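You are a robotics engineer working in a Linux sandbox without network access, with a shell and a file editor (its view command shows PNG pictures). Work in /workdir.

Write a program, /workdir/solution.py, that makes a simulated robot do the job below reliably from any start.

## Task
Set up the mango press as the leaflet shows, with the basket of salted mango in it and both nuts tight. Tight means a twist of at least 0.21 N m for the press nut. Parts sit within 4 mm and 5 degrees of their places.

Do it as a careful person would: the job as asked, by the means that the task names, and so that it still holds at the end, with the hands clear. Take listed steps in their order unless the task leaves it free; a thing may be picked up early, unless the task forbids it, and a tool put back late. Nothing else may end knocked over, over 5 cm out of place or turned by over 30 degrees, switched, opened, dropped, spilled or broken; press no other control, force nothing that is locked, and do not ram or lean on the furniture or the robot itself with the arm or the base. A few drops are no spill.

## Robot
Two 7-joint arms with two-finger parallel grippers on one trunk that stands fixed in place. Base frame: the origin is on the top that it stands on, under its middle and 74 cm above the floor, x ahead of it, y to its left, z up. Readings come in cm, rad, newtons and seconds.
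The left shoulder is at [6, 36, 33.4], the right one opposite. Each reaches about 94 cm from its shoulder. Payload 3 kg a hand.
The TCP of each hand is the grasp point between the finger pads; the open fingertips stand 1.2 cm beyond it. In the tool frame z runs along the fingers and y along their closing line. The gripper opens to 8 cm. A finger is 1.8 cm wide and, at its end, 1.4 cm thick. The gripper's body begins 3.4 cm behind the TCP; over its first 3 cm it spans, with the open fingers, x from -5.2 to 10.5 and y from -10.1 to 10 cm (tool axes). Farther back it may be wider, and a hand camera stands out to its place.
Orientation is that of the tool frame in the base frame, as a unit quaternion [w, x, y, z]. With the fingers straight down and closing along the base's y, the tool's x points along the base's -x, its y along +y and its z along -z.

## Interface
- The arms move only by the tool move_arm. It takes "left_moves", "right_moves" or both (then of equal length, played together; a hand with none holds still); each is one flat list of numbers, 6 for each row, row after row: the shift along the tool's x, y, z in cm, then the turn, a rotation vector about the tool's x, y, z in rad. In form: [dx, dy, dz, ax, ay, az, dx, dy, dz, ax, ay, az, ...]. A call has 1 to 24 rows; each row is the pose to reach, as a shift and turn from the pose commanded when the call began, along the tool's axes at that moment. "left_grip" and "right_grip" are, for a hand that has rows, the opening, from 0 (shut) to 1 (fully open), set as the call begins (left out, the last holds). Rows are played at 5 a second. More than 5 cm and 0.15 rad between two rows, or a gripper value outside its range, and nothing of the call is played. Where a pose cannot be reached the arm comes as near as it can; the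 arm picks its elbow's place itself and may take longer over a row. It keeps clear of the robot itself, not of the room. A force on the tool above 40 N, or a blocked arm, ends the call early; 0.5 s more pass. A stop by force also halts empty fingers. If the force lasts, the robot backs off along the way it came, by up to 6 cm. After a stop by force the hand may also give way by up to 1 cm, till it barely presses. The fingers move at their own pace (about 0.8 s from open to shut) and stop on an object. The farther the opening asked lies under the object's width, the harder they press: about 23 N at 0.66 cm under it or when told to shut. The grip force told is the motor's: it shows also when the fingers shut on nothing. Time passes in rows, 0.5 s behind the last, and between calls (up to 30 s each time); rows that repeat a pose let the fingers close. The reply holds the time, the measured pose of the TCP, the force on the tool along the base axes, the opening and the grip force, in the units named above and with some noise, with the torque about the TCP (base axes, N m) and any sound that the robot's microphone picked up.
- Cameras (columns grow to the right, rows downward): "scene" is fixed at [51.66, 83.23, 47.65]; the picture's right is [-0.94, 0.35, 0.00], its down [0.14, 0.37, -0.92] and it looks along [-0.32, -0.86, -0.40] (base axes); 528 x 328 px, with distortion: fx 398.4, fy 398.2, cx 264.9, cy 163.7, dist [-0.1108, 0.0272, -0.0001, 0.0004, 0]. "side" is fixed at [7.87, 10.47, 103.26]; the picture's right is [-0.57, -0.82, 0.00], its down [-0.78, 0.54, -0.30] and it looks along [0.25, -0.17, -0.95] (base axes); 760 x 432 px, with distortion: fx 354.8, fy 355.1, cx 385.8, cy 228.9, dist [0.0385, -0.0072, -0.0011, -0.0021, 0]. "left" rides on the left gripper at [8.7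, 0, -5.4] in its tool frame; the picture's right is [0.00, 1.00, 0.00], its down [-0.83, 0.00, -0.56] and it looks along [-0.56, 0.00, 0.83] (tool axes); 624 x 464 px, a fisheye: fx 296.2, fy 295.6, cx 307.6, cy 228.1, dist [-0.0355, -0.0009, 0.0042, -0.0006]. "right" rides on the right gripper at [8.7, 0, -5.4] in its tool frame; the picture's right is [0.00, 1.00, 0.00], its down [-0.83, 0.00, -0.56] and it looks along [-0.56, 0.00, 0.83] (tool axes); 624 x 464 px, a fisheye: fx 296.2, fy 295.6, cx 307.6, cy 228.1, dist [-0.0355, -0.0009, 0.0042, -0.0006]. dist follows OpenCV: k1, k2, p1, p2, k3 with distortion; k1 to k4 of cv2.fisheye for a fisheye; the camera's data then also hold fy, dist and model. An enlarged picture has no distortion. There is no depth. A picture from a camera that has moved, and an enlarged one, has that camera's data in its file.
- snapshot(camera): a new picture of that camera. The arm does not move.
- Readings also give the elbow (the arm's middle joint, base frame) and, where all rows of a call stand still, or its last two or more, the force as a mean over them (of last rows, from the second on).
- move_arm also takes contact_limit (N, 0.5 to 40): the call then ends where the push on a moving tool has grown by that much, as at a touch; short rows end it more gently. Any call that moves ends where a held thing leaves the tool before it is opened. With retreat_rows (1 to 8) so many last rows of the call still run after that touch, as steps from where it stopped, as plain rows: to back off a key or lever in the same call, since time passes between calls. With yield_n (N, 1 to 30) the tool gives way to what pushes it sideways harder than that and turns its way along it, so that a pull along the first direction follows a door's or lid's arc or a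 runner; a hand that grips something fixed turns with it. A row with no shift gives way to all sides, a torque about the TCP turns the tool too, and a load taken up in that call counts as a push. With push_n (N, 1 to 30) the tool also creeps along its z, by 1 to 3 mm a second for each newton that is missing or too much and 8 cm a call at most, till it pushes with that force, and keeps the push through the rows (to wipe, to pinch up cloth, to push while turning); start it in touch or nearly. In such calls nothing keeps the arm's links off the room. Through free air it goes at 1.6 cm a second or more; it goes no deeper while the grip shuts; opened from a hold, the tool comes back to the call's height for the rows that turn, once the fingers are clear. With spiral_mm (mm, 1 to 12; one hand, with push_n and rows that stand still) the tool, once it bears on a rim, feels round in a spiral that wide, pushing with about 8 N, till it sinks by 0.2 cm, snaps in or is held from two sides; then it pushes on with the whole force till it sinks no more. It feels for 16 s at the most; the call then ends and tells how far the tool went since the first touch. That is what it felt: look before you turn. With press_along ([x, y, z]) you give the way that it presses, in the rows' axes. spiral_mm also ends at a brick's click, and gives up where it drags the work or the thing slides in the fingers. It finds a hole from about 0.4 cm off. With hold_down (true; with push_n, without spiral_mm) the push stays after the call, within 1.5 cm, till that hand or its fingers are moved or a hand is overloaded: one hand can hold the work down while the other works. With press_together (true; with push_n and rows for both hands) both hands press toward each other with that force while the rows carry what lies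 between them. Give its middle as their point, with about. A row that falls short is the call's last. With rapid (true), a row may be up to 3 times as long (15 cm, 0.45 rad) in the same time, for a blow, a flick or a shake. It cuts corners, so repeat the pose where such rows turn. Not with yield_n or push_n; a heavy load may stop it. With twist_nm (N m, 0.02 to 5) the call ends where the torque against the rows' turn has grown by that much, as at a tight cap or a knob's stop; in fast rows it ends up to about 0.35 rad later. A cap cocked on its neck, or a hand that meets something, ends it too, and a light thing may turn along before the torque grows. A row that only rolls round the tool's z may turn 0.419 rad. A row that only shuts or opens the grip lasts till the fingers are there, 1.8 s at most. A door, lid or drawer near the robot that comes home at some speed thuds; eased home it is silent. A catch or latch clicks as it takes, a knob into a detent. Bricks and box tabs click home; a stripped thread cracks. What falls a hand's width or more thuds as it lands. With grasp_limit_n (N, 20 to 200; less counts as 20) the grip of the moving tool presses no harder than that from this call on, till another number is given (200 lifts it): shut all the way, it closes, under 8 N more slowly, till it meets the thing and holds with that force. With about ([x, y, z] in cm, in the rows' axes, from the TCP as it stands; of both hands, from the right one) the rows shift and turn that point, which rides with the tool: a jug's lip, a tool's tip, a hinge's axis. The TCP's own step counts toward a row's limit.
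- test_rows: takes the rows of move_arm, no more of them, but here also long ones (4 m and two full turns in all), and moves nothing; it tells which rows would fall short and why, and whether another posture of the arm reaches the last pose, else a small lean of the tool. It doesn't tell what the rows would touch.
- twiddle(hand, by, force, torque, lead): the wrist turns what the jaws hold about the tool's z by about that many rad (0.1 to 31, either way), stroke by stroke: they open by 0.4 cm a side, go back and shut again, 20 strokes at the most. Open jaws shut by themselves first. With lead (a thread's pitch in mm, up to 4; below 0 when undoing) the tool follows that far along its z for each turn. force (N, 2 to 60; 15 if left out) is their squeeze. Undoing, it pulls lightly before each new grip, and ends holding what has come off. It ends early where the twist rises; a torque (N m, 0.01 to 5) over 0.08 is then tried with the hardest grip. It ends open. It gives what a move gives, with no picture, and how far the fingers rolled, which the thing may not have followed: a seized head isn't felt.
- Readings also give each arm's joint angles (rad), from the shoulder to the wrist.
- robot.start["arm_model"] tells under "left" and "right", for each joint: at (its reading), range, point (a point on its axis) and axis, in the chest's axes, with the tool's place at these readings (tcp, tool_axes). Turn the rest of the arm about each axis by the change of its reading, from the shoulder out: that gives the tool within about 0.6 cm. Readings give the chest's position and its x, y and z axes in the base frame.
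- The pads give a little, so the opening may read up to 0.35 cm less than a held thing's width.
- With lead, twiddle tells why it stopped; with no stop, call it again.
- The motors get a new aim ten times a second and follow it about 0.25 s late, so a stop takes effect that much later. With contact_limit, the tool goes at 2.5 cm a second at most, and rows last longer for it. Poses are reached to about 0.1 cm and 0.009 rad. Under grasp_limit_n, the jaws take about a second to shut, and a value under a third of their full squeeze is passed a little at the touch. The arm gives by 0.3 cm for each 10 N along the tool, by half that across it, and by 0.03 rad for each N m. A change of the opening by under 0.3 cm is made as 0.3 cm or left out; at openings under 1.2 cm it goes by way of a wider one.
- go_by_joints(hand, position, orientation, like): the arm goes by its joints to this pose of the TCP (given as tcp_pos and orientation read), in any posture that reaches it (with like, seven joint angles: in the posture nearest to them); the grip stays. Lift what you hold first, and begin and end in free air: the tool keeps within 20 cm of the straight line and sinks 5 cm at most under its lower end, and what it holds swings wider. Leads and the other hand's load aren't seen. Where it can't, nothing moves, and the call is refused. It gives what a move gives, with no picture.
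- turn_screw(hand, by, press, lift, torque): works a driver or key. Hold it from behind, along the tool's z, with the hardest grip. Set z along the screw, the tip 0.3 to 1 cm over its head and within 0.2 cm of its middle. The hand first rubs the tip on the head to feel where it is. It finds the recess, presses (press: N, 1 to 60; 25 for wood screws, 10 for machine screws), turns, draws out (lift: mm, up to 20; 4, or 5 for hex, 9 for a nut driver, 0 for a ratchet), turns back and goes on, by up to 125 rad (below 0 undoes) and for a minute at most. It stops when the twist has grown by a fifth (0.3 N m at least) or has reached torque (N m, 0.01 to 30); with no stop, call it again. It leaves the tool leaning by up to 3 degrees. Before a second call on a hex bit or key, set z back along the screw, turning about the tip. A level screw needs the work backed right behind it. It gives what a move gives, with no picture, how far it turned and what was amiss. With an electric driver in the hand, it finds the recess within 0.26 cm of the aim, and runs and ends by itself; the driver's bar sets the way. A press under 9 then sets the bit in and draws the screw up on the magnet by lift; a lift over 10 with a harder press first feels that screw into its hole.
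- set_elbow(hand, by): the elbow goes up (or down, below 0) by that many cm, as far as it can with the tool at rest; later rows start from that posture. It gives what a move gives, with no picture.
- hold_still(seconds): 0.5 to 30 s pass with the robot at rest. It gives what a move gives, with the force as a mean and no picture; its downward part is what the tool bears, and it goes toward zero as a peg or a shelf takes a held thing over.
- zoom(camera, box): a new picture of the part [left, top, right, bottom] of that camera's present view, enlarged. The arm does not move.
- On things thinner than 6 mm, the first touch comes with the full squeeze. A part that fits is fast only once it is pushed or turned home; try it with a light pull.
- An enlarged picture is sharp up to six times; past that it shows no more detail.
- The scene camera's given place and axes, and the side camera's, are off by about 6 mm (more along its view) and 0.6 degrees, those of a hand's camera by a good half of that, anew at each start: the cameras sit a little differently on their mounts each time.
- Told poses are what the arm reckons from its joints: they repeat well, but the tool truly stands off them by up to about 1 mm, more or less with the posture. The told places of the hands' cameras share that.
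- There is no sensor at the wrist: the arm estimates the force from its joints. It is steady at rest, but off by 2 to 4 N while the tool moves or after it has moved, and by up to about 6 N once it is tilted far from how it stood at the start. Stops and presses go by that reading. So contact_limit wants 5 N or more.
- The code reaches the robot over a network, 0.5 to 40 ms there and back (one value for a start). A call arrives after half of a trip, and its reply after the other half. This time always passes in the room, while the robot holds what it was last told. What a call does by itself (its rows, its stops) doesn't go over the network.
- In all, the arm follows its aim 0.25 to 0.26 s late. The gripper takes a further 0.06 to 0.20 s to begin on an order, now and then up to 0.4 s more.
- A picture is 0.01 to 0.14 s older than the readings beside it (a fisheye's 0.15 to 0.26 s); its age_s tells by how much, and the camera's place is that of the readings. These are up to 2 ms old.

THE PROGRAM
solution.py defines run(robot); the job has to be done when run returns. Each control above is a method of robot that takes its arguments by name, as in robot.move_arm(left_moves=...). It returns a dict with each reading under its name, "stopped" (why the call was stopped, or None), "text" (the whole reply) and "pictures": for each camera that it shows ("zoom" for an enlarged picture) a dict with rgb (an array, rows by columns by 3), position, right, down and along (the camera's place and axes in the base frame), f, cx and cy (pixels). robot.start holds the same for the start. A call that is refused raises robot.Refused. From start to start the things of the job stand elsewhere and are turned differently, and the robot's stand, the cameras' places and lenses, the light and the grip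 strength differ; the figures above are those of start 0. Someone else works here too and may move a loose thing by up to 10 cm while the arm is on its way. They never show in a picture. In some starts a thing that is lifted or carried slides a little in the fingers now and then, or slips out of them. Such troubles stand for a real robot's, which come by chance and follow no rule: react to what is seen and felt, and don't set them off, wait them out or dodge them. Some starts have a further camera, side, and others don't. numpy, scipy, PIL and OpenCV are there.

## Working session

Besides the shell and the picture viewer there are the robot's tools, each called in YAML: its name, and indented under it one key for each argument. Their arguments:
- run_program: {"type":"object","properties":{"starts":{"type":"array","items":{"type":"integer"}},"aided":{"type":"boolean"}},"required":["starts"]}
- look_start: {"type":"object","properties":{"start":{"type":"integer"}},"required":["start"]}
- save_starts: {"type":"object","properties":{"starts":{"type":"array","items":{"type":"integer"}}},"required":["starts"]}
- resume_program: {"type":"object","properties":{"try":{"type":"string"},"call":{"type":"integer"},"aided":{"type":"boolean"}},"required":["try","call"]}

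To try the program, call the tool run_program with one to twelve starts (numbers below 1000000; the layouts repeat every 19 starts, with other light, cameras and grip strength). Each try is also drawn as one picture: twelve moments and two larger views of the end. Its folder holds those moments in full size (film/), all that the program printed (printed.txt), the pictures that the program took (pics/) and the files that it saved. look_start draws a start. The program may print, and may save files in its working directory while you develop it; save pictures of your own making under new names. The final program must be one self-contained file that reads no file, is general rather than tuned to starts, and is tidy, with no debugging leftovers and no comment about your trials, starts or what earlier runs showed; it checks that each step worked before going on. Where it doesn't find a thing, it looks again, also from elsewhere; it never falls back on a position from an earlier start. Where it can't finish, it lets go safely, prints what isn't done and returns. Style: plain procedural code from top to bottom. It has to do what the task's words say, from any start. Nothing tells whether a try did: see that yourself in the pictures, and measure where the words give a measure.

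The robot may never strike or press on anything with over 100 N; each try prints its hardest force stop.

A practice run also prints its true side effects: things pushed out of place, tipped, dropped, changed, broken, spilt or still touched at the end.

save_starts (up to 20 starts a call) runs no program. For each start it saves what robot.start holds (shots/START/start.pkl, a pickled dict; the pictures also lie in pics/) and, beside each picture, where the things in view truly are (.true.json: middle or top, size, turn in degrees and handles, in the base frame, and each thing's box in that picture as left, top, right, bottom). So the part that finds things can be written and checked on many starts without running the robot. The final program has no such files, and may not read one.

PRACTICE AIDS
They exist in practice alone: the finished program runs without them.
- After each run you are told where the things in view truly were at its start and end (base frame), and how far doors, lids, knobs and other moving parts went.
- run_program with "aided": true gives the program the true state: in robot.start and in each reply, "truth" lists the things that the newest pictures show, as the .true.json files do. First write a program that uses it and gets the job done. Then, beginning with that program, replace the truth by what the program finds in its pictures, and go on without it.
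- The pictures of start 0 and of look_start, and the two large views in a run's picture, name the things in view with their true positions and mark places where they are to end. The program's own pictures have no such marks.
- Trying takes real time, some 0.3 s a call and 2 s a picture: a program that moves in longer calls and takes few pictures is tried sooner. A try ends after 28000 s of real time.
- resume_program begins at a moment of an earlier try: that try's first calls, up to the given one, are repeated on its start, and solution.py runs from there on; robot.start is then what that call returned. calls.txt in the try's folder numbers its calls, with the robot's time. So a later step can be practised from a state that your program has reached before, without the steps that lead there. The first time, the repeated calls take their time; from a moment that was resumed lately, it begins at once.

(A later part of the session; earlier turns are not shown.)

```bash
cd /workdir && cat src/d_job.py
```

```text
# ---------------------------------------------------------------- finding the way about

def survey(job, inward=0):
    """Both hands look along the board, each from its own end. Going by the joints keeps the elbows upright."""
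    for hand in (job.hand, other(job.hand)):
        vantage = pointing_down(44, (27 - inward) * SIDE[hand], 34, -90 * DEG * SIDE[hand])
        if rise(job, hand, TRAVEL + 6) or swing_to(job, hand, vantage, upright_joints(hand, vantage)):
            must(travel(job, hand, vantage), "going to look at the board")
    return [look(job, hand) for hand in HANDS]


def tune_camera(job, hand, first_view):
    """Looks at the bed from three more sides and learns how this hand's camera sits."""
    views = [first_view]
    for yaw, z, ahead in ((30, 22, 1), (-60, 30, -2), (-150, 22, 1)):
        vantage = job.bed @ pointing_down(0, 0, z - BOARD_TOP, yaw * DEG * SIDE[hand]) @ frame(ahead)
        if go_to(job, [(hand, [vantage])]):
            views.append(look(job, hand))
    mount, bed, board, support = calibrate(views, job.bed, job.board)
    if len(views) < 3 or support < 0.55:
        return False
    job.mount[hand], job.bed, job.board = job.mount[hand] @ mount, bed, board
    first_view.eye = first_view.eye @ mount
    return True


def get_bearings(job):
    """Finds the board and the bed and tunes both cameras. Gives two views of the board."""
    for hand in HANDS:
        must(rise(job, hand, 34, 3.0), "raising the hands")
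    for inward in (0, 7, -5):
        views = survey(job, inward)
        job.board = find_base(views, "board")
        if job.board is None:
            continue
        for hand, view in zip(HANDS, views):
            job.white[hand] = view.white = board_colour(view, job.board)
        job.bed = find_base(views, "bed")
        if job.bed is not None and tune_camera(job, "right", views[1]) and tune_camera(job, "left", views[0]):
            return views
    raise Trouble("the press bed was not found")


def overlaps(name, pose, things):
    """Whether a part at this pose would take up room that one of those things has."""
    feet, sky = apply(pose, top_face(name)) * [1, 1, 0], frame(*pose[:2, 3], 1000)
    return any(behind(feet, sky, SHAPES[kind], there, 0).mean() > (0.05 if kind == name else 0.25)
               for kind, there in things)


def take_stock(job, views):
    """Lists the loose parts that these views show. Tells whether all of them showed well."""
    job.loose, complete = [], True
    for name in ("basket", "plate", "bar", "dish", "block", "nut"):
        wanted = (2 if name == "nut" else 1) - sum(name == built for built, _ in job.built)
        hits = [hit for view in views if wanted for hit in find(job, view, name, standing(job) + job.loose)]
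        for pose, sure in sorted(hits, key=lambda hit: -hit[1]):
            if wanted and sure > SURE and not overlaps(name, pose, job.loose):
                job.loose.append((name, pose))
                wanted -= 1
                complete &= sure > SURE + 0.08
        complete &= not wanted
    return complete


def search(job, views):
    """Takes stock, and looks from further places as long as a part is missing."""
    for x, y, yaw in ((2, -17, 0), (2, 17, 0), (0, -8, -90), (0, 8, 90)):
        if take_stock(job, views):
            return
        vantage = job.board @ pointing_down(x, y, 30, yaw * DEG)
        hands = sorted(HANDS, key=lambda hand: awkwardness(hand, vantage, 8, obstacles(job)))
        hand = go_to(job, [(hand, [vantage]) for hand in hands])
        if hand:
            views = views + [look(job, hand)]
    take_stock(job, views)


def place_of(job, name):
    """Where a loose part of this kind was last seen; if nowhere, the hands look for it anew."""
    if all(name != loose for loose, _ in job.loose):
        search(job, survey(job))
    for loose, pose in job.loose:
        if name == loose:
            return pose
    raise Trouble(f"the {name} was not found")


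# ---------------------------------------------------------------- picking up

def aim_grasp(job, plan):
    """Looks at the part from where the hand is and lays the grasp on it."""
    name, place = plan.name, place_of(job, plan.name)
    view = look(job, plan.hand)
    job.loose = [thing for thing in job.loose if thing[1] is not place]
    screens = standing(job) + job.loose
    pose, sure = locate(job, view, name, place, screens, 0.25)
    for elsewhere, surer in find(job, view, name, screens):
        if surer > sure + 0.1 and not overlaps(name, elsewhere, job.loose):
            pose, sure = elsewhere, surer
    if sure < SURE:
        raise Trouble(f"the {name} is no longer where it was")
    if np.dot(pose[:, 0], place[:, 0]) < 0:
        pose = pose @ frame(yaw=np.pi)
    job.loose.insert(0, (name, pose))
    if apart(pose, place) > 0.7 or np.linalg.norm(turn_of(pose @ inverse(place))) > 5 * DEG:
        raise Trouble(f"the {name} has been moved")
    plan.grasp = pose @ inverse(place) @ plan.grasp


def go_down(job, plan, goal):
    stopped = move(job, plan.hand, goal, 0.5, contact_limit=9) or settle(job, plan.hand, goal)
    if stopped:
        job.loose = []
    must(stopped, f"reaching for the {plan.name}")


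def grips(job, hand, name):
    width = PARTS[name].width
    return max(0.04, width - 0.5) < opening(job, hand) < width + 0.4


def pick_up(job, name, seat):
    """Takes the part up, right way round, and gives the plan for carrying it to its seat."""
    part, place = PARTS[name], place_of(job, name)
    plan = choose(job, name, rightings(job, name, place) if on_its_side(place) else carries(job, name, place, seat))
    hand = plan.hand
    job.tried.append(plan)
    must(travel(job, hand, drawn_back(plan.grasp, carry_height(name))), f"going to the {name}")
    set_jaws(job, hand, free_width(name))
    aim_grasp(job, plan)
    go_down(job, plan, plan.grasp @ frame(z=part.grip - part.height - 2.5))
    aim_grasp(job, plan)
    go_down(job, plan, plan.grasp)
    job.carried, plan.place = plan, job.loose.pop(0)[1]
    set_jaws(job, hand, 0)
    if not grips(job, hand, name):
        raise Trouble(f"the fingers did not close on the {name}")
    job.tried.clear()
    if on_its_side(place):
        stand_up(job, plan)
        raise Trouble(f"the {name} lay on its side")
    must(rise(job, hand, carry_height(name), 1.5), f"lifting the {name}")
    if name == "nut" and is_upturned(look(job, hand), plan.hold):
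        turn_over(job, plan)
        raise Trouble("the nut lay upside down")
    return plan


def stand_up(job, plan):
    """Lifts a lying part a little and turns it till it will drop onto its foot when let go."""
    for pose in (plan.grasp, plan.rest):
        must(move(job, plan.hand, drawn_back(pose, pose[2, 3] + 2), 0.5), f"standing the {plan.name} up")
    plan.grasp, plan.place = plan.rest, frame(*plan.rest[:2, 3], BOARD_TOP)


def free_spot(job, hand, hold):
    """A plan to stand the held nut on a clear part of the board."""
    points = obstacles(job)
    places = [job.board @ frame(x, y * SIDE[hand], BOARD_TOP, yaw * DEG)
              for x, y, yaw in product((-3, 3), (19, 24), (-45, 0, 45))]
    place = min(places, key=lambda place: awkwardness(hand, place @ inverse(hold), free_width("nut"), points))
    return Record(name="nut", hand=hand, hold=hold, place=place, grasp=place @ inverse(hold))


def turn_over(job, plan):
    """Passes an upturned nut to the other hand, which takes it from the far side.

    The hands meet level and face to face over the press, with their fingers crosswise.
    """
    giver, taker, width = plan.hand, other(plan.hand), free_width("nut")
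    spin, last_joint = {"left": 135 * DEG, "right": -45 * DEG}, {"left": 1.43, "right": -0.14}
    holds = {giver: plan.hold, taker: frame(z=0.3) @ FLIP}
    meets = {hand: nudge([40, 0, 34, -SIDE[hand] * 90 * DEG, 0, 0]) @ frame(yaw=spin[hand]) @ inverse(holds[hand])
             for hand in HANDS}
    waits = {hand: pointing_down(44, 20 * SIDE[hand], 34, 0) for hand in HANDS}
    set_jaws(job, taker, width)
    stopped = rise(job, giver, 30)
    for hand in (giver, taker):
        level = [0.3, -0.3, 0.0, 2.77, 1.7, 1.45, last_joint[hand]]
        stopped = stopped or travel(job, hand, waits[hand]) or swing_to(job, hand, meets[hand] @ frame(z=-9), level)
    for hand in (giver, taker):
        stopped = stopped or move(job, hand, meets[hand], 0.5, contact_limit=9) or settle(job, hand, meets[hand])
    if not stopped:
        set_jaws(job, taker, 0)
        if grips(job, taker, "nut"):
            job.hand, job.carried = taker, free_spot(job, taker, frame(z=PARTS["nut"].height) @ holds[taker])
        set_jaws(job, other(job.hand), width)
    for hand in (other(job.hand), job.hand):
        if tilt_of(tool(job, hand)) > 45 * DEG:
            move(job, hand, meets[hand] @ frame(z=-9), 1.0)
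            swing_to(job, hand, waits[hand], upright_joints(hand, waits[hand]))
    take_turn(job, job.hand)


def put_back(job, plan):
    """Takes the held part back to where it stood, or else straight down till it rests."""
    hand, here, stopped = plan.hand, tool(job, plan.hand), None
    if apart(here, drawn_back(plan.grasp, here[2, 3])) > 1:
        height = max(carry_height(plan.name) + 3, here[2, 3])
        stopped = move(job, hand, at_height(here, height), 1.0) or move(job, hand, drawn_back(plan.grasp, height), 2.0)
    if not stopped:
        move(job, hand, frame(z=-0.1) @ plan.grasp, 0.5, contact_limit=8)
    elif "left the tool" not in stopped:
        move(job, hand, at_height(tool(job, hand), plan.grasp[2, 3]), 0.5, contact_limit=8)


def let_go(job):
    """Puts back what the working hand still holds, and takes the hand up."""
    plan, hand = job.carried, job.hand
    if plan:
        call(job, "hold_still", seconds=1.5)
        if opening(job, hand) > 0.04 and np.linalg.norm((tool(job, hand) - plan.grasp)[:3, 3]) > 0.5:
            put_back(job, plan)
        set_jaws(job, hand, free_width(plan.name))
        job.carried = None
        job.loose.insert(0, (plan.name, plan.place))
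    rise(job, hand, TRAVEL)


# ---------------------------------------------------------------- building

def tool_for(job, plan, foot):
    """Where the tool has to be for the held part to stand over its seat with its foot at this height."""
    return frame(z=foot - PARTS[plan.name].seat) @ job.bed @ plan.seat @ inverse(plan.hold)


def measure_hold(plan, view, least):
    """Notes how the part lies in the fingers, if the fit has that support. Tells whether it has."""
    hold, support = see_held(view, plan.name, plan.hold)
    if support > least:
        plan.grasp, plan.hold = plan.grasp @ plan.hold @ inverse(hold), hold
    return support > least


def check_hold(job, plan):
    """Makes sure that the part is in the fingers and fit to be set down. Gives the picture."""
    view = look(job, plan.hand)
    held = opening(job, plan.hand) > 0.04 and measure_hold(plan, view, SURE)
    if not held or tilt_of(inverse(plan.first_hold) @ plan.hold) > 12 * DEG:
        raise Trouble(f"the {plan.name} does not lie in the fingers as it should")
    return view


def lift_clear(job, plan, foot):
    """Lifts the held part to this height and levels it, till it shows level there."""
    for _ in range(3):
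        part = tool(job, plan.hand) @ plan.hold
        level = frame(*part[:2, 3], foot, yaw_of(part))
        must(move(job, plan.hand, level @ inverse(plan.hold), 1.0), f"lifting the {plan.name}")
        if tilt_of(check_hold(job, plan).tool @ plan.hold) < 3 * DEG:
            return
    raise Trouble(f"the {plan.name} hangs crooked")


def line_up(job, plan):
    """Measures the held part and the press in one picture. Tells how far the press has moved."""
    view, before = check_hold(job, plan), job.bed
    if not track_press(job, view, [(plan.name, view.tool @ plan.hold)]):
        raise Trouble("the press cannot be made out")
    return apart(job.bed, before)


def is_home(job, plan):
    """Whether the held part has come down to its seat. The press may hide much of it by now."""
    measure_hold(plan, look(job, plan.hand), 0.45)
    return (tool(job, plan.hand) @ plan.hold)[2, 3] < PARTS[plan.name].seat + 0.3


def lower_home(job, plan):
    """Carries the part over its seat and lowers it till it rests there."""
    name, hand, part = plan.name, plan.hand, PARTS[plan.name]
    doing, high, low = f"bringing the {name} to the press", carry_height(name) - part.grip, part.entry + 0.8
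    # The bar would hide the press from the camera, so it halts beside it for the pictures.
    beside = frame(6.0 if name == "bar" else 0)
    for attempt in range(4):
        lift_clear(job, plan, high)
        must(move(job, hand, beside @ tool_for(job, plan, high), 2.5), doing)
        line_up(job, plan)
        must(move(job, hand, beside @ tool_for(job, plan, high), 1.0), doing)
        if (move(job, hand, beside @ tool_for(job, plan, low), 0.5, contact_limit=9) or line_up(job, plan) > 0.5
                or move(job, hand, tool_for(job, plan, low), 0.5, contact_limit=9)):
            continue
        must(settle(job, hand, tool_for(job, plan, part.entry + 0.4)), doing)
        move(job, hand, tool_for(job, plan, part.seat - 0.35), 0.2, contact_limit=8)
        if is_home(job, plan):
            return
        if attempt and tilt_of(tool(job, hand) @ plan.hold) < 3 * DEG:
            down = [float(value) for value in -tool(job, hand)[2, :3]]
            call(job, "move_arm", **{hand + "_moves": [0.0] * 12}, push_n=7, spiral_mm=3, press_along=down)
            if is_home(job, plan):
                return
    raise Trouble(f"the {name} did not go into its place")


def set_down(job, plan):
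    lower_home(job, plan)
    set_jaws(job, plan.hand, PARTS[plan.name].width + 1.2)
    job.carried = None
    must(rise(job, plan.hand, max(TRAVEL, tool(job, plan.hand)[2, 3] + 5)), f"leaving the {plan.name}")


def sits_well(job, name, seat):
    """Whether the part shows on its seat, from where the hand is or else from two other sides."""
    if shows_seated(job, look(job, job.hand), name, seat):
        return True
    for yaw in (50, -50):
        vantage = pointing_down(*(job.bed @ seat)[:2, 3], TRAVEL + 3, yaw * DEG)
        hand = go_to(job, [(hand, [vantage]) for hand in (job.hand, other(job.hand))])
        if hand and shows_seated(job, look(job, hand), name, seat):
            return True
    return False


# ---------------------------------------------------------------- tightening

def nut_approach(job, hand, seat, yaw=0.0):
    """The tool's poses over the nut on its post and round it."""
    axis = job.bed @ seat
    yaw += azimuth(hand, axis) - SIDE[hand] * 60 * DEG
    return [pointing_down(*axis[:2, 3], z, yaw) for z in (TRAVEL, NUT_SEAT + 1.9)]


def reach_nut(job, hand, seat, yaw):
    """Lowers the open hand round the nut. The press stands loose and may creep, so it is measured each time."""
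    if not sits_well(job, "nut", seat):
        raise Trouble("the nut does not show on its post")
    above, grip = nut_approach(job, hand, seat, yaw)
    take_turn(job, hand)
    must(travel(job, hand, above) or move(job, hand, grip, 0.4, contact_limit=8) or settle(job, hand, grip),
         "reaching for the nut on its post")


def leave_nut(job, hand):
    set_jaws(job, hand, free_width("nut"))
    must(rise(job, hand, TRAVEL, 1.0) or unwind(job, hand), "leaving the nut")


def run_down(job, hand, seat, angle):
    """Turns the nut on by that angle. Tells whether the twist rose to that of a tight nut."""
    reach_nut(job, hand, seat, 0.0)
    stopped = call(job, "twiddle", hand=hand, by=angle, lead=PITCH_MM, torque=TIGHT_NM)["stopped"] or ""
    leave_nut(job, hand)
    return "twist" in stopped


def stroke(job, hand, seat, yaw, angle, step, **options):
    """Turns the nut with one grip, taken at that yaw; tells why the hand stopped early, or None."""
    reach_nut(job, hand, seat, yaw)
    set_jaws(job, hand, 0, force=30)
    stopped = roll(job, hand, angle, step, **options) if grips(job, hand, "nut") else "the fingers missed it"
    leave_nut(job, hand)
    return stopped


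def feels_tight(job, hand, seat, yaw):
    """Whether a slow stroke meets the twist of a tight nut."""
    return "torque" in (stroke(job, hand, seat, yaw, 0.8, 0.1, twist_nm=TIGHT_NM) or "")


def snug_up(job, hand, seat):
    """Adds a margin with quick strokes, which pass on more twist than slow ones before the pads slip."""
    for yaw in np.arange(6) * 0.17:
        must(stroke(job, hand, seat, yaw, 2.0, 0.41), "snugging the nut up")


def tighten(job, start):
    """Screws the nut down from the top of its post till it is felt tight. Gives its pose there."""
    seat = at_height(start, NUT_SEAT - BOARD_TOP)
    hand = go_to(job, [(hand, nut_approach(job, hand, seat)) for hand in (job.hand, other(job.hand))])
    if not hand:
        raise Trouble("neither hand can get at the nut on its post")
    set_jaws(job, hand, free_width("nut"))
    for pose in (start, (start + seat) / 2):
        run_down(job, hand, pose, 17.5)
    if not any(run_down(job, hand, seat, 7.0) or feels_tight(job, hand, seat, yaw) for yaw in np.arange(8) * 0.1):
        raise Trouble("the nut did not come down tight")
    snug_up(job, hand, seat)
    if not sits_well(job, "nut", seat):
        raise Trouble("the nut does not show on its seat")
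    return seat


# ---------------------------------------------------------------- the job

def build(job, name, y):
    """Puts one part on the press, with fresh tries where something goes wrong."""
    seat, brought = frame(0, y, PARTS[name].seat - BOARD_TOP, 90 * DEG), False
    for tries_left in range(15, -1, -1):
        try:
            if not (brought and sits_well(job, name, seat)):
                plan = pick_up(job, name, seat)
                brought = True
                set_down(job, plan)
                if not sits_well(job, name, seat):
                    raise Trouble(f"the {name} does not sit in its place")
            job.built.append((name, tighten(job, seat) if name == "nut" else seat))
            return
        except Trouble as trouble:
            if not tries_left:
                raise
            print(f"Trying the {name} again: {trouble}.")
            if brought or job.carried:
                job.upset = name
            let_go(job)


def run(robot):
    # loose and built list the parts on the table and on the press, tried the grasps that failed,
    # carried is the plan of the part in the hand, and upset names a part that may have fallen.
    job = Record(robot=robot, readings=robot.start, hand="left",
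                 mount={hand: np.eye(4) for hand in HANDS}, white={hand: np.ones(3) for hand in HANDS},
                 board=None, bed=None, loose=[], built=[], tried=[], carried=None, upset=None)
    steps = [("dish", 0), ("basket", 0), ("plate", 0), ("block", 0), ("bar", 0), ("nut", POST), ("nut", -POST)]
    try:
        search(job, get_bearings(job))
        for name, y in steps:
            build(job, name, y)
        print("The mango press is set up, and both nuts are tight.")
    except Trouble as trouble:
        let_go(job)
        print(f"Stopped: {trouble}. Not done: {', '.join(name for name, _ in steps[len(job.built):])}.")
    travel(job, job.hand, aside(job.hand))
```

```bash
cd /workdir && cat src/z_dev.py && cat src/t_lay.py src/t_flip.py && cat un.py sub.py mkt.sh rep.sh probe.py t_proj.py
```

```text
# ==== DEV HOOKS
import pickle, time
NAMES={'brine dish':'dish','mango basket':'basket','pressing plate':'plate','pressure block':'block','press bar':'bar','press nut':'nut','press bed':'bed'}
LOG=[]; STATE=Record(job=None,truth=None,worst=0)
def say(*a):
    with open('log.txt','a') as f: print(f"[{STATE.job.readings['time_s']:.0f} p{len(LOG)}]",*a,file=f)
def r2(a): return np.round(a,2).tolist()
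_call=call
def call(job,control,**a):
    STATE.job=job
    before=job.readings.get(a.get('hand','')+'_elbow')
    r=_call(job,control,**a)
    if r.get('truth'): STATE.truth=r['truth']
    if 'right_elbow' in r:
        gap=r['right_elbow'][1]-(job.board[1,3] if job.board is not None else 8.3)+52
        if gap<4: say('ELBOW gap',round(gap,1),r['right_elbow'],r['right_tcp_pos'])
    if 'text' not in r: say('  stop REFUSED',r['stopped'][:200]); return r
    if control=='test_rows' and 'fall short' in r['text']: say('  no:',r['text'][:110].replace('\n',' '))
    if control=='twiddle': say('twiddle',a,r.get('fingers rolled'),r.get('strokes'),r['stopped'],r[a['hand']+'_tcp_pos'],r[a['hand']+'_wrist_force'],r[a['hand']+'_wrist_torque'])
    elif r['stopped']: say('  stop',control,r['stopped'][:110],r.get(job.hand+'_tcp_pos'),r.get(job.hand+'_wrist_force'))
    if a.get(job.hand+'_grip')==0: say('  grip',r[job.hand+'_gripper_force'],r[job.hand+'_opening'])
    if 'spiral_mm' in a or control=='go_by_joints' and (elbow_astray(job,a['hand']) or np.abs(np.array(a['like'])-r[a['hand']+'_joint angles']).max()>0.7): say(control,a if 'spiral_mm' in a else (a['hand'],before,r[a['hand']+'_elbow'],r2(r[a['hand']+'_joint angles'])),r['text'][-300:].replace('\n',' ') if 'spiral_mm' in a else '')
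    for line in r['text'].split('\n'):
        if line.lower().startswith(('sound','heard')): say('SOUND',line)
    return r
_look=look
def look(job,hand):
    STATE.truth=None; v=_look(job,hand); T=[]
    for t in STATE.truth or []:
        if t['name'] in NAMES:
            n=NAMES[t['name']]; c=t['centre']
            T.append((n,frame(c[0],c[1],c[2]-t['size'][2]/2 if n!='bed' else 0.8,(t['yaw']+(90 if n=='bed' else 0))*DEG),t['tilt']))
    import sys
    LOG.append(dict(tag=sys._getframe(1).f_code.co_name,hand=hand,pic={k:x for k,x in v.lens.items() if k!='rgb'},tool=v.tool,opening=opening(job,hand),T=T,bed=job.bed,board=job.board,built=list(job.built),loose=list(job.loose),mount=job.mount[hand],time=job.readings['time_s'],plan=job.carried and dict(vars(job.carried))))
    pickle.dump(LOG,open('log.pkl','wb')); v.T=T
    return v
def off(view,name,pose):
    c=[(p,t) for n,p,t in view.T if n==name]
    if not c: return ''
    p,t=min(c,key=lambda a:np.linalg.norm(a[0][:3,3]-pose[:3,3])); return f"err {r2((pose-p)[:3,3])} tilt {t} yaw {yaw_of(p)/DEG:.0f}"
def hook(name,show):
    f=globals()[name]
    def g(*a,**k):
        r=f(*a,**k); show(r,*a,**k); return r
    globals()[name]=g
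hook('calibrate',lambda r,*a:say('calib',r2(r[0][:3,3]),r2(r[1][:2,3]),r2(r[2][:2,3]),round(r[3],2)))
hook('take_stock',lambda r,job,views:say('stock',r,[(n,r2(p[:3,3])) for n,p in job.loose]))
hook('choose',lambda c,job,name,ways:say('PLAN',name,c.hand,r2(c.grasp[:3,3]),round(yaw_of(c.grasp@FLIP)/DEG),'->',round(yaw_of(c.rest@FLIP)/DEG),'lean',round(tilt_of(c.grasp)/DEG),'cost',round(c.cost,1),'room',round(clearance(c.hand,c.grasp,free_width(name),obstacles(job,place_of(job,name))),1)))
hook('locate',lambda r,job,view,name,guess,screens,spread:spread==0.25 and say('  locate',name,r2(r[0][:3,3]),round(r[1],2),off(view,name,r[0])))
hook('see_held',lambda r,view,name,hold:say('  held',name,r2(r[0][:3,3]),r2(turn_of(r[0]@inverse(hold))/DEG),'foot',r2((view.tool@r[0])[2,3]),round(r[1],2),'open',LOG[-1]['opening'],off(view,name,view.tool@r[0])))
hook('fit_press',lambda r,job,view,guess,screens,spread:say('  press',r2(r[0][:3,3]),round(yaw_of(r[0])/DEG,1),round(r[1],2),off(view,'bed',r[0])))
hook('refine',lambda r,view,name,pose,screens,spread,reach=8:spread[3]==0.02 and say('  seated',name,r2((inverse(pose)@r[0])[:3,3]),round(tilt_of(r[0])/DEG,1),round(r[1],2),off(view,name,r[0])))
_let_go=let_go
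def let_go(job):
    import sys; say('LET GO',sys.exc_info()[1]); _let_go(job)

import os
if os.path.exists('/workdir/chaos.py'): exec(open('/workdir/chaos.py').read())


def after(name):
    f=globals()[name]
    def g(job,hand,grip,*a):
        r=f(job,hand,grip,*a)
        if STATE.truth is not None and (r or name=='snug_up'):
            v=look(job,hand); say('  after', 'seated nut',off(v,'nut',job.bed@grip),'bed',[(r2(p[:2,3]),round(yaw_of(p)/DEG)) for n,p,t in v.T if n=='bed'])
        return r
    globals()[name]=g
after('run_down'); after('snug_up'); after('feels_tight')


def watch(name):
    f=globals()[name]
    def g(job,hand,*a,**k):
        r=f(job,hand,*a,**k)
        q=job.readings; say('   ',name,hand,q[hand+'_tcp_pos'],round(yaw_of(tool(job,hand)@FLIP)/DEG),'open',q[hand+'_opening'],q[hand+'_wrist_force'],r)
        return r
    globals()[name]=g
if os.path.exists('/workdir/watch'):
    for n in('move','roll','set_jaws'): watch(n)

def restore(robot,run,i):
    l=pickle.load(open(f'/workdir/runs/{run}/log.pkl','rb'))
    mount={h:[e['mount'] for e in l[:i] if e['hand']==h][-1] for h in HANDS}
    e=l[i-1]
    return Record(robot=robot,readings=robot.start,hand=e['hand'],mount=mount,board=e['board'],bed=e['bed'],loose=e['loose'],built=e['built'],barred=[],lifted=None,carried=e['plan'] and Record(**e['plan']))
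_ob=obstacles
def obstacles(job,but=None):
    p=_ob(job,but); return p[(p[:,0]<45)|(p[:,1]<13)]
def run(robot):
    job=restore(robot,RUN,IDX); job.carried=None
    job.built+=[('nut',inverse(job.bed)@x[1]) for x in job.loose if x[0]=='nut' and x[1][0,3]<25]
    job.loose=[x for x in job.loose if not (x[0]=='nut' and x[1][0,3]<25)]
    call(job,'hold_still',seconds=0.5); rng=np.random.default_rng(1)
    for name,g,a,b,spots in (('nut',1.65,52,-28,[(6,25)]*4),):
     for spot in spots:
      try:
        seat=frame(0,0 if name=='block' else POST,20,90*DEG); there=job.board@frame(*spot,BOARD_TOP)
        job.loose.sort(key=lambda x:apart(x[1],there))
        if apart(place_of(job,name),there)>8:
            plan=pick_up(job,name,seat); plan.grasp=pointing_down(*there[:2,3],2.15,-0.7); plan.place=there; let_go(job)
        place=place_of(job,name); pts=obstacles(job,place)
        ways=[]
        for h in HANDS:
          for w in range(0,360,10):
            gr,re=(place@frame(z=z,yaw=w*DEG)@pitch(t*DEG)@FLIP for t,z in ((a,g),(b,g+.3)))
            ways.append(Record(hand=h,grasp=gr,rest=re,cost=sum(awkwardness(h,p,6,pts) for p in (gr,re))+25*rng.random()))
        p=choose(job,name,ways); h=p.hand
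        must(travel(job,h,drawn_back(p.grasp,TRAVEL)),'a'); set_jaws(job,h,6); must(move(job,h,p.grasp,.5,contact_limit=9),'b'); set_jaws(job,h,0)
        move(job,h,frame(z=2)@p.grasp,.5); move(job,h,frame(z=2)@p.rest,.5); move(job,h,p.rest,.3,contact_limit=7); set_jaws(job,h,7); rise(job,h,TRAVEL)
        job.loose=[]; job.lifted=name; say('LAID')
        search(job,survey(job)); job.loose.sort(key=lambda x:apart(x[1],there))
        for k in range(5):
            try: pick_up(job,name,seat); print('picked',name); let_go(job); break
            except Trouble as t: print(t); let_go(job)
      except Trouble as t: print('harness',t); let_go(job)
    travel(job, job.hand, aside(job.hand))

def restore(robot,run,i):
    l=pickle.load(open(f'/workdir/runs/{run}/log.pkl','rb'))
    mount={h:[e['mount'] for e in l[:i] if e['hand']==h][-1] for h in HANDS}
    e=l[i-1]
    return Record(robot=robot,readings=robot.start,hand=e['hand'],mount=mount,board=e['board'],bed=e['bed'],loose=e['loose'],built=e['built'],barred=[],carried=e['plan'] and Record(**e['plan']))
def run(robot):
    job=restore(robot,'032_start69',66); plan=job.carried
    call(job,'hold_still',seconds=0.5)
    print(is_upturned(look(job,job.hand),plan.hold))
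    _sj=set_jaws
    def sj(job,hand,w,force=200):
        _sj(job,hand,w,force)
        if tilt_of(tool(job,hand))>1: look(job,hand); say('jaws',hand,w,opening(job,hand),[(r2(tool(job,h)[:3,3]),job.readings[h+'_wrist_force']) for h in HANDS])
    globals()['set_jaws']=sj
    turn_over(job,plan); let_go(job)
    real=is_upturned; n=[0]
    def fake(*a):
        n[0]+=1; r=real(*a); say('UPTURNED',r); return r or n[0]==1
    globals()['is_upturned']=fake
    print([(a,r2(p[:3,3])) for a,p in job.built])
    build(job,'nut',-POST)
    search(job,survey(job))
    travel(job, job.hand, aside(job.hand))
"""views from an unaided run's pictures"""
import ds,json,glob,os,numpy as np,cv2
globals().update(ds.src('a_head','b_arm','c_vision','d_job'))
def told(p):
    T=np.eye(4); T[:3]=np.column_stack([p[k] for k in("right","down","along","position")]); return T
def getpic(f):
    j=json.load(open(f[:-4]+'.json')); j['rgb']=cv2.imread(f)[:,:,::-1].copy(); return j
_l=ds.load('runs/048_start88'); CAM={l['hand']:inverse(l['tool'])@told(l['pic']) for l in _l[:2]}
def setup(run):
    F=sorted(f for f in glob.glob(f'runs/{run}/pics/*.png') if not os.path.basename(f).startswith('000'))
    job=Record(mount={h:np.eye(4) for h in HANDS},white={h:np.ones(3) for h in HANDS},built=[],loose=[],upset=None)
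    def V(f,w=8):
        if not f.endswith('png'): f=glob.glob(f'runs/{run}/pics/{f}_*.png')[0]
        h='left' if 'left' in f else 'right'; p=getpic(f); return make_view(p,job.mount[h],job.white[h],told(p)@inverse(CAM[h]),w)
    S=[V(f) for f in F[:2]]; job.board=find_base(S,'board')
    for h,v in zip(HANDS,S): job.white[h]=v.white=board_colour(v,job.board)
    job.bed=find_base(S,'bed')
    for h,v,fs in (('right',S[1],F[2:5]),('left',S[0],F[5:8])):
        job.mount[h],job.bed,job.board,s=calibrate([v]+[V(f) for f in fs],job.bed,job.board)
    return job,V
def seat(name,y=0): return frame(0,y,PARTS[name].seat-BOARD_TOP,90*DEG)
r2=lambda a:np.round(a,2).tolist()
def sub(p,*pairs):
    s=open(p).read()
    for a,b in pairs:
        assert s.count(a)==1,(p,a,s.count(a))
        s=s.replace(a,b)
    open(p,'w').write(s)
def func(p,name,new):
    import re
    s=open(p).read(); m=re.search(r'^def %s\(.*?(?=^\S|\Z)'%name,s.replace('\ndef ','\ndef '),re.S|re.M)
    i=s.index('def %s('%name); m=re.search(r'\n\n\n(?=\S)|\Z',s[i:]); j=i+m.start()
    open(p,'w').write(s[:i]+new.strip('\n')+(s[j:] if s[j:] else '\n'))
#!/bin/bash
# mkt.sh test_name 'extra python line'
cd /workdir; (cat src/a_head.py src/b_arm.py src/c_vision.py src/d_job.py src/z_dev.py src/t_$1.py; echo "$2") > solution.py; python3 -c "import solution" && rm -rf __pycache__
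#!/bin/bash
for d in runs/$1*; do python3 - $d <<'P'
import sys,re
t=open(sys.argv[1]+'/log.txt').read(); out=[]; tw=''; y0=None; g=None; fresh=True
for l in t.split('\n'):
    if ' grip ' in l and not g: g=l.split()[3]
    if 'PLAN nut' in l: fresh=True
    if '] twiddle' in l:
        m=re.search(r"'torque': (\S+)\} (\S+) (\d+) (.*?) \[(.*?)\]",l); tw+=('F' if float(m[1])>.35 else '')+f"{float(m[2]):.0f}"+('R' if 'twist' in m[4] else '' if m[4]=='None' else '?'+m[4][:30])+' '
    if 'seated nut' in l:
        m=re.search(r'yaw (-?\d+)',l)
        if m and fresh: y0=int(m[1]); fresh=False; tw+='| '
        elif m: tw+=f"<{(y0-int(m[1])+180)%360-180}> "
    if re.search('SOUND|ELBOW|CHAOS',l) or ('  stop' in l and 'changed by as much' not in l): out.append(re.sub(r'stopped in row \d+|; the commanded.*?(?=\[)|\(the readings.*?(?=\[)',' ',l)[:150])
print(sys.argv[1][5:],'grip',g,tw); [print('   ',o) for o in out]
P
done
def run(robot):
    s=robot.start
    print({k:v for k,v in s.items() if k.startswith(('left_','right_','stopped','time')) and 'joint' not in k and 'elbow' not in k})
    robot.hold_still(seconds=0.5)
    for cam in ('left','right','scene'):
        r=robot.snapshot(camera=cam)
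    print([(t['name'],t['centre'],t['yaw'],t['tilt']) for t in r.get('truth',[]) if t['name'] in ('press bar','press nut','press bed','brine dish')])
import sys
from un import *
run=sys.argv[1]; P=np.array(eval(sys.argv[2])); a,b=int(sys.argv[3]),int(sys.argv[4])
job,V=setup(run)
F=[f for f in sorted(glob.glob(f'runs/{run}/pics/*.png')) if a<=int(os.path.basename(f)[:3])<=b]
tiles=[]
for f in F:
    v=V(f); px=project(v,P[None])[0]; ok=in_sight(v,P[None],[])[0]
    print(os.path.basename(f),r2(v.tool[:3,3]),round(yaw_of(v.tool@FLIP)/DEG),r2(px),ok,'dist',round(np.linalg.norm(v.eye[:3,3]-P)))
    if ok:
        im=cv2.copyMakeBorder(cv2.imread(f),60,60,60,60,0); x,y=np.rint(px).astype(int)+60
        t=cv2.resize(im[y-55:y+55,x-55:x+55],(275,275),interpolation=cv2.INTER_CUBIC); cv2.putText(t,os.path.basename(f)[:-4],(3,14),0,.5,(0,255,255)); tiles.append(t)
tiles=tiles[:8]; tiles+=[0*tiles[0]]*(-len(tiles)%4)
cv2.imwrite(sys.argv[5],np.vstack([np.hstack(tiles[i:i+4]) for i in range(0,len(tiles),4)]))
```

```bash
cd /workdir && ls runs | tail -30 && cat runs/063_start113/printed.txt && cat runs/063_start117/printed.txt && ls runs/063_start117 && sed -n 485,520p runs/063_start117/calls.txt | cut -c1-220
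```

```text
059_start94
059_start95
059_start96
059_start97
059_start98
059_start99
060_start94
061_start104
061_start69
061_start89
061_start91
061_start92
061_start93
061_start94
062_start18
062_start37
062_start56
062_start75
062_start89
062_start94
063_start110
063_start111
063_start112
063_start113
063_start114
063_start115
063_start116
063_start117
063_start118
063_start119
Trying the dish again: while lifting the dish: stopped in row 7 (right hand): the held thing left the tool.
Trying the dish again: the dish has been moved.
Trying the nut again: while bringing the nut to the press: stopped in row 4 (left hand): the held thing left the tool.
Trying the nut again: the nut has been moved.
Trying the nut again: while lifting the nut: stopped in row 4 (left hand): the held thing left the tool.
Trying the nut again: the nut lay upside down.
The mango press is set up, and both nuts are tight.
Trying the bar again: while lifting the bar: stopped in row 6 (left hand): the held thing left the tool.
Trying the nut again: while lifting the nut: stopped in row 8 (left hand): the held thing left the tool.
Trying the nut again: the nut has been moved.
Trying the nut again: the nut lay upside down.
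The mango press is set up, and both nuts are tight.
calls.txt
film
film.png
pics
printed.txt
solution.py
485 739.4 s move_arm
486 740.1 s move_arm
487 741.2 s move_arm
488 744.4 s move_arm
489 745.4 s hold_still
490 745.4 s snapshot
491 746.7 s move_arm
492 748.3 s move_arm
493 750.4 s move_arm
494 752.3 s move_arm
495 756.0 s go_by_joints
496 757.6 s move_arm
497 760.7 s go_by_joints
498 765.0 s move_arm
499 765.8 s move_arm
500 766.5 s move_arm
501 767.2 s move_arm
502 771.6 s move_arm
503 772.3 s move_arm
504 773.0 s move_arm
505 773.8 s move_arm
506 774.9 s move_arm
507 775.9 s move_arm
508 778.4 s move_arm
509 781.4 s go_by_joints
510 783.9 s move_arm
511 787.0 s go_by_joints
512 788.5 s move_arm
513 790.6 s hold_still
514 791.3 s move_arm
515 793.2 s move_arm
516 798.6 s move_arm
517 803.9 s move_arm
518 808.0 s move_arm
519 808.9 s move_arm
520 811.5 s move_arm
```

```bash
cd /workdir && cat runs/063_start111/printed.txt | cut -c1-150 | uniq -c; cat runs/063_start118/printed.txt | cut -c1-150 | uniq -c; ls runs/063_start111/pics | sed -n 20,60p | tr '\n' ' '; sed -n 160,190p runs/063_start111/calls.txt | tr '\n' ';'; cat mont.py; cat ds.py
```

```text
      1 Trying the plate again: while lifting the plate: stopped in row 12 (right hand): the held thing left the tool.
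      1 Trying the plate again: the plate is no longer where it was.
     13 Trying the plate again: the plate was not found.
      1 Stopped: the plate was not found. Not done: plate, block, bar, nut, nut.
      1 Trying the dish again: the dish is no longer where it was.
      1 Trying the block again: while lifting the block: stopped in row 6 (right hand): the held thing left the tool.
      1 Trying the block again: the block has been moved.
      1 Trying the block again: neither hand can get at the block.
      3 Trying the block again: the block was not found.
      1 Trying the block again: neither hand can get at the block.
      1 Trying the block again: the block was not found.
      1 Trying the block again: neither hand can get at the block.
      6 Trying the block again: the block was not found.
      1 Stopped: the block was not found. Not done: block, bar, nut, nut.
043_left.png 048_left.json 048_left.png 054_left.json 054_left.png 064_left.json 064_left.png 073_left.json 073_left.png 083_left.json 083_left.png 087_left.json 087_left.png 093_left.json 093_left.png 101_left.json 101_left.png 106_left.json 106_left.png 112_left.json 112_left.png 120_left.json 120_left.png 127_left.json 127_left.png 131_left.json 131_left.png 137_left.json 137_left.png 145_left.json 145_left.png 149_left.json 149_left.png 160_right.json 160_right.png 168_right.json 168_right.png 186_right.json 186_right.png 191_left.json 191_left.png 160 203.9 s snapshot;161 206.1 s move_arm;162 208.4 s go_by_joints;163 211.2 s go_by_joints;164 212.2 s hold_still;165 212.2 s snapshot;166 213.2 s hold_still;167 213.2 s snapshot;168 222.3 s move_arm;169 223.9 s move_arm;170 223.9 s test_rows;171 226.0 s move_arm;172 227.2 s go_by_joints;173 228.9 s move_arm;174 229.9 s hold_still;175 229.9 s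 snapshot;176 239.6 s test_rows;177 240.7 s go_by_joints;178 242.7 s move_arm;179 243.8 s go_by_joints;180 244.9 s move_arm;181 245.9 s hold_still;182 245.9 s snapshot;183 259.7 s go_by_joints;184 261.8 s move_arm;185 263.9 s move_arm;186 263.9 s test_rows;187 266.0 s move_arm;188 267.7 s move_arm;189 268.7 s hold_still;190 268.7 s snapshot;import cv2,numpy as np,sys
d=sys.argv[1]; n=int(sys.argv[2]); names=sys.argv[3:]
ims=[]
for a in names:
    im=cv2.imread(f'{d}/{a}.png')
    if im is None: im=np.zeros((624,624,3),np.uint8)
    im=np.ascontiguousarray(im[::-1,::-1])
    im=cv2.copyMakeBorder(im,0,max(0,624-im.shape[0]),0,max(0,624-im.shape[1]),0)[:624,:624].copy()
    cv2.putText(im,a,(5,20),0,0.7,(0,255,255),2); ims.append(im)
while len(ims)%n: ims.append(np.zeros_like(ims[0]))
cv2.imwrite('m.png',np.vstack([np.hstack(ims[i:i+n]) for i in range(0,len(ims),n)]))
import pickle,glob,os,cv2,numpy as np
def src(*names):
    g={}
    exec(compile(''.join(open(f'/workdir/src/{n}.py').read() for n in names),'src','exec'),g)
    return g
def load(run):
    L=pickle.load(open(f'{run}/log.pkl','rb'))
    files=sorted([f for f in glob.glob(f'{run}/pics/*.png') if not os.path.basename(f).startswith('000')],key=lambda f:int(os.path.basename(f).split('_')[0]))
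    for l,f in zip(L,files):
        assert l['hand'] in f,(f,l['tag'])
        l['file']=f; l['run']=os.path.basename(run)
    return L
def pic(l):
    return dict(l['pic'],rgb=cv2.imread(l['file'])[:,:,::-1].copy())
def overlay(view,px,n=460,pad=14,label='',colors=None):
    lo=px.min(0)-pad; hi=px.max(0)+pad; c=(lo+hi)/2; s=n/max(hi-lo)
    M=np.array([[-s,0,n/2+s*c[0]],[0,-s,n/2+s*c[1]]])
    im=cv2.warpAffine(np.ascontiguousarray(view.lens['rgb'][:,:,::-1]),M,(n,n),flags=cv2.INTER_CUBIC)
    for i,p in enumerate(px):
        q=M@[p[0],p[1],1]; cv2.circle(im,(int(q[0]*16),int(q[1]*16)),18,(0,255,0) if colors is None else colors[i],-1,cv2.LINE_AA,4)
    cv2.putText(im,label,(4,16),0,0.5,(0,255,255),1,cv2.LINE_AA)
    return im
def sheet(ims,n,name='m.png'):
    ims=list(ims)
    while len(ims)%n: ims.append(np.zeros_like(ims[0]))
    cv2.imwrite(name,np.vstack([np.hstack(ims[i:i+n]) for i in range(0,len(ims),n)]))
```

```bash
cd /workdir && ls runs/063_start118/pics | sed -n 25,75p | tr '\n' ' '; echo; grep -h "left the tool" runs/0[2-6]*/log.txt | grep "LET GO" | sed -E 's/.*LET GO (while [a-z]+ the [a-z]+).*/\1/' | sort | uniq -c; grep -h "left the tool" runs/0{49,63}*/printed.txt | sed -E 's/.*(while [a-z]+ the [a-z]+).*/\1/' | sort | uniq -c
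```

```text
073_right.json 073_right.png 082_right.json 082_right.png 090_left.json 090_left.png 092_right.json 092_right.png 103_left.json 103_left.png 111_left.json 111_left.png 122_left.json 122_left.png 125_left.json 125_left.png 131_left.json 131_left.png 139_left.json 139_left.png 143_left.json 143_left.png 149_left.json 149_left.png 157_left.json 157_left.png 167_left.json 167_left.png 170_left.json 170_left.png 176_left.json 176_left.png 183_left.json 183_left.png 188_left.json 188_left.png 202_right.json 202_right.png 207_right.json 207_right.png 216_right.json 216_right.png 220_right.json 220_right.png 224_right.json 224_right.png 231_right.json 231_right.png 236_right.json 236_right.png 265_right.json 
      1 while bringing the bar
      3 while bringing the block
      1 while bringing the dish
     10 while lifting the bar
     10 while lifting the basket
      7 while lifting the block
      5 while lifting the dish
     18 while lifting the nut
      3 while lifting the plate
      2 while bringing the dish
      4 while bringing the nut
      1 while bringing the plate
      1 while lifting the bar
      2 while lifting the basket
      4 while lifting the block
      3 while lifting the dish
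      7 while lifting the nut
      3 while lifting the plate
      1 while snugging the nut
```

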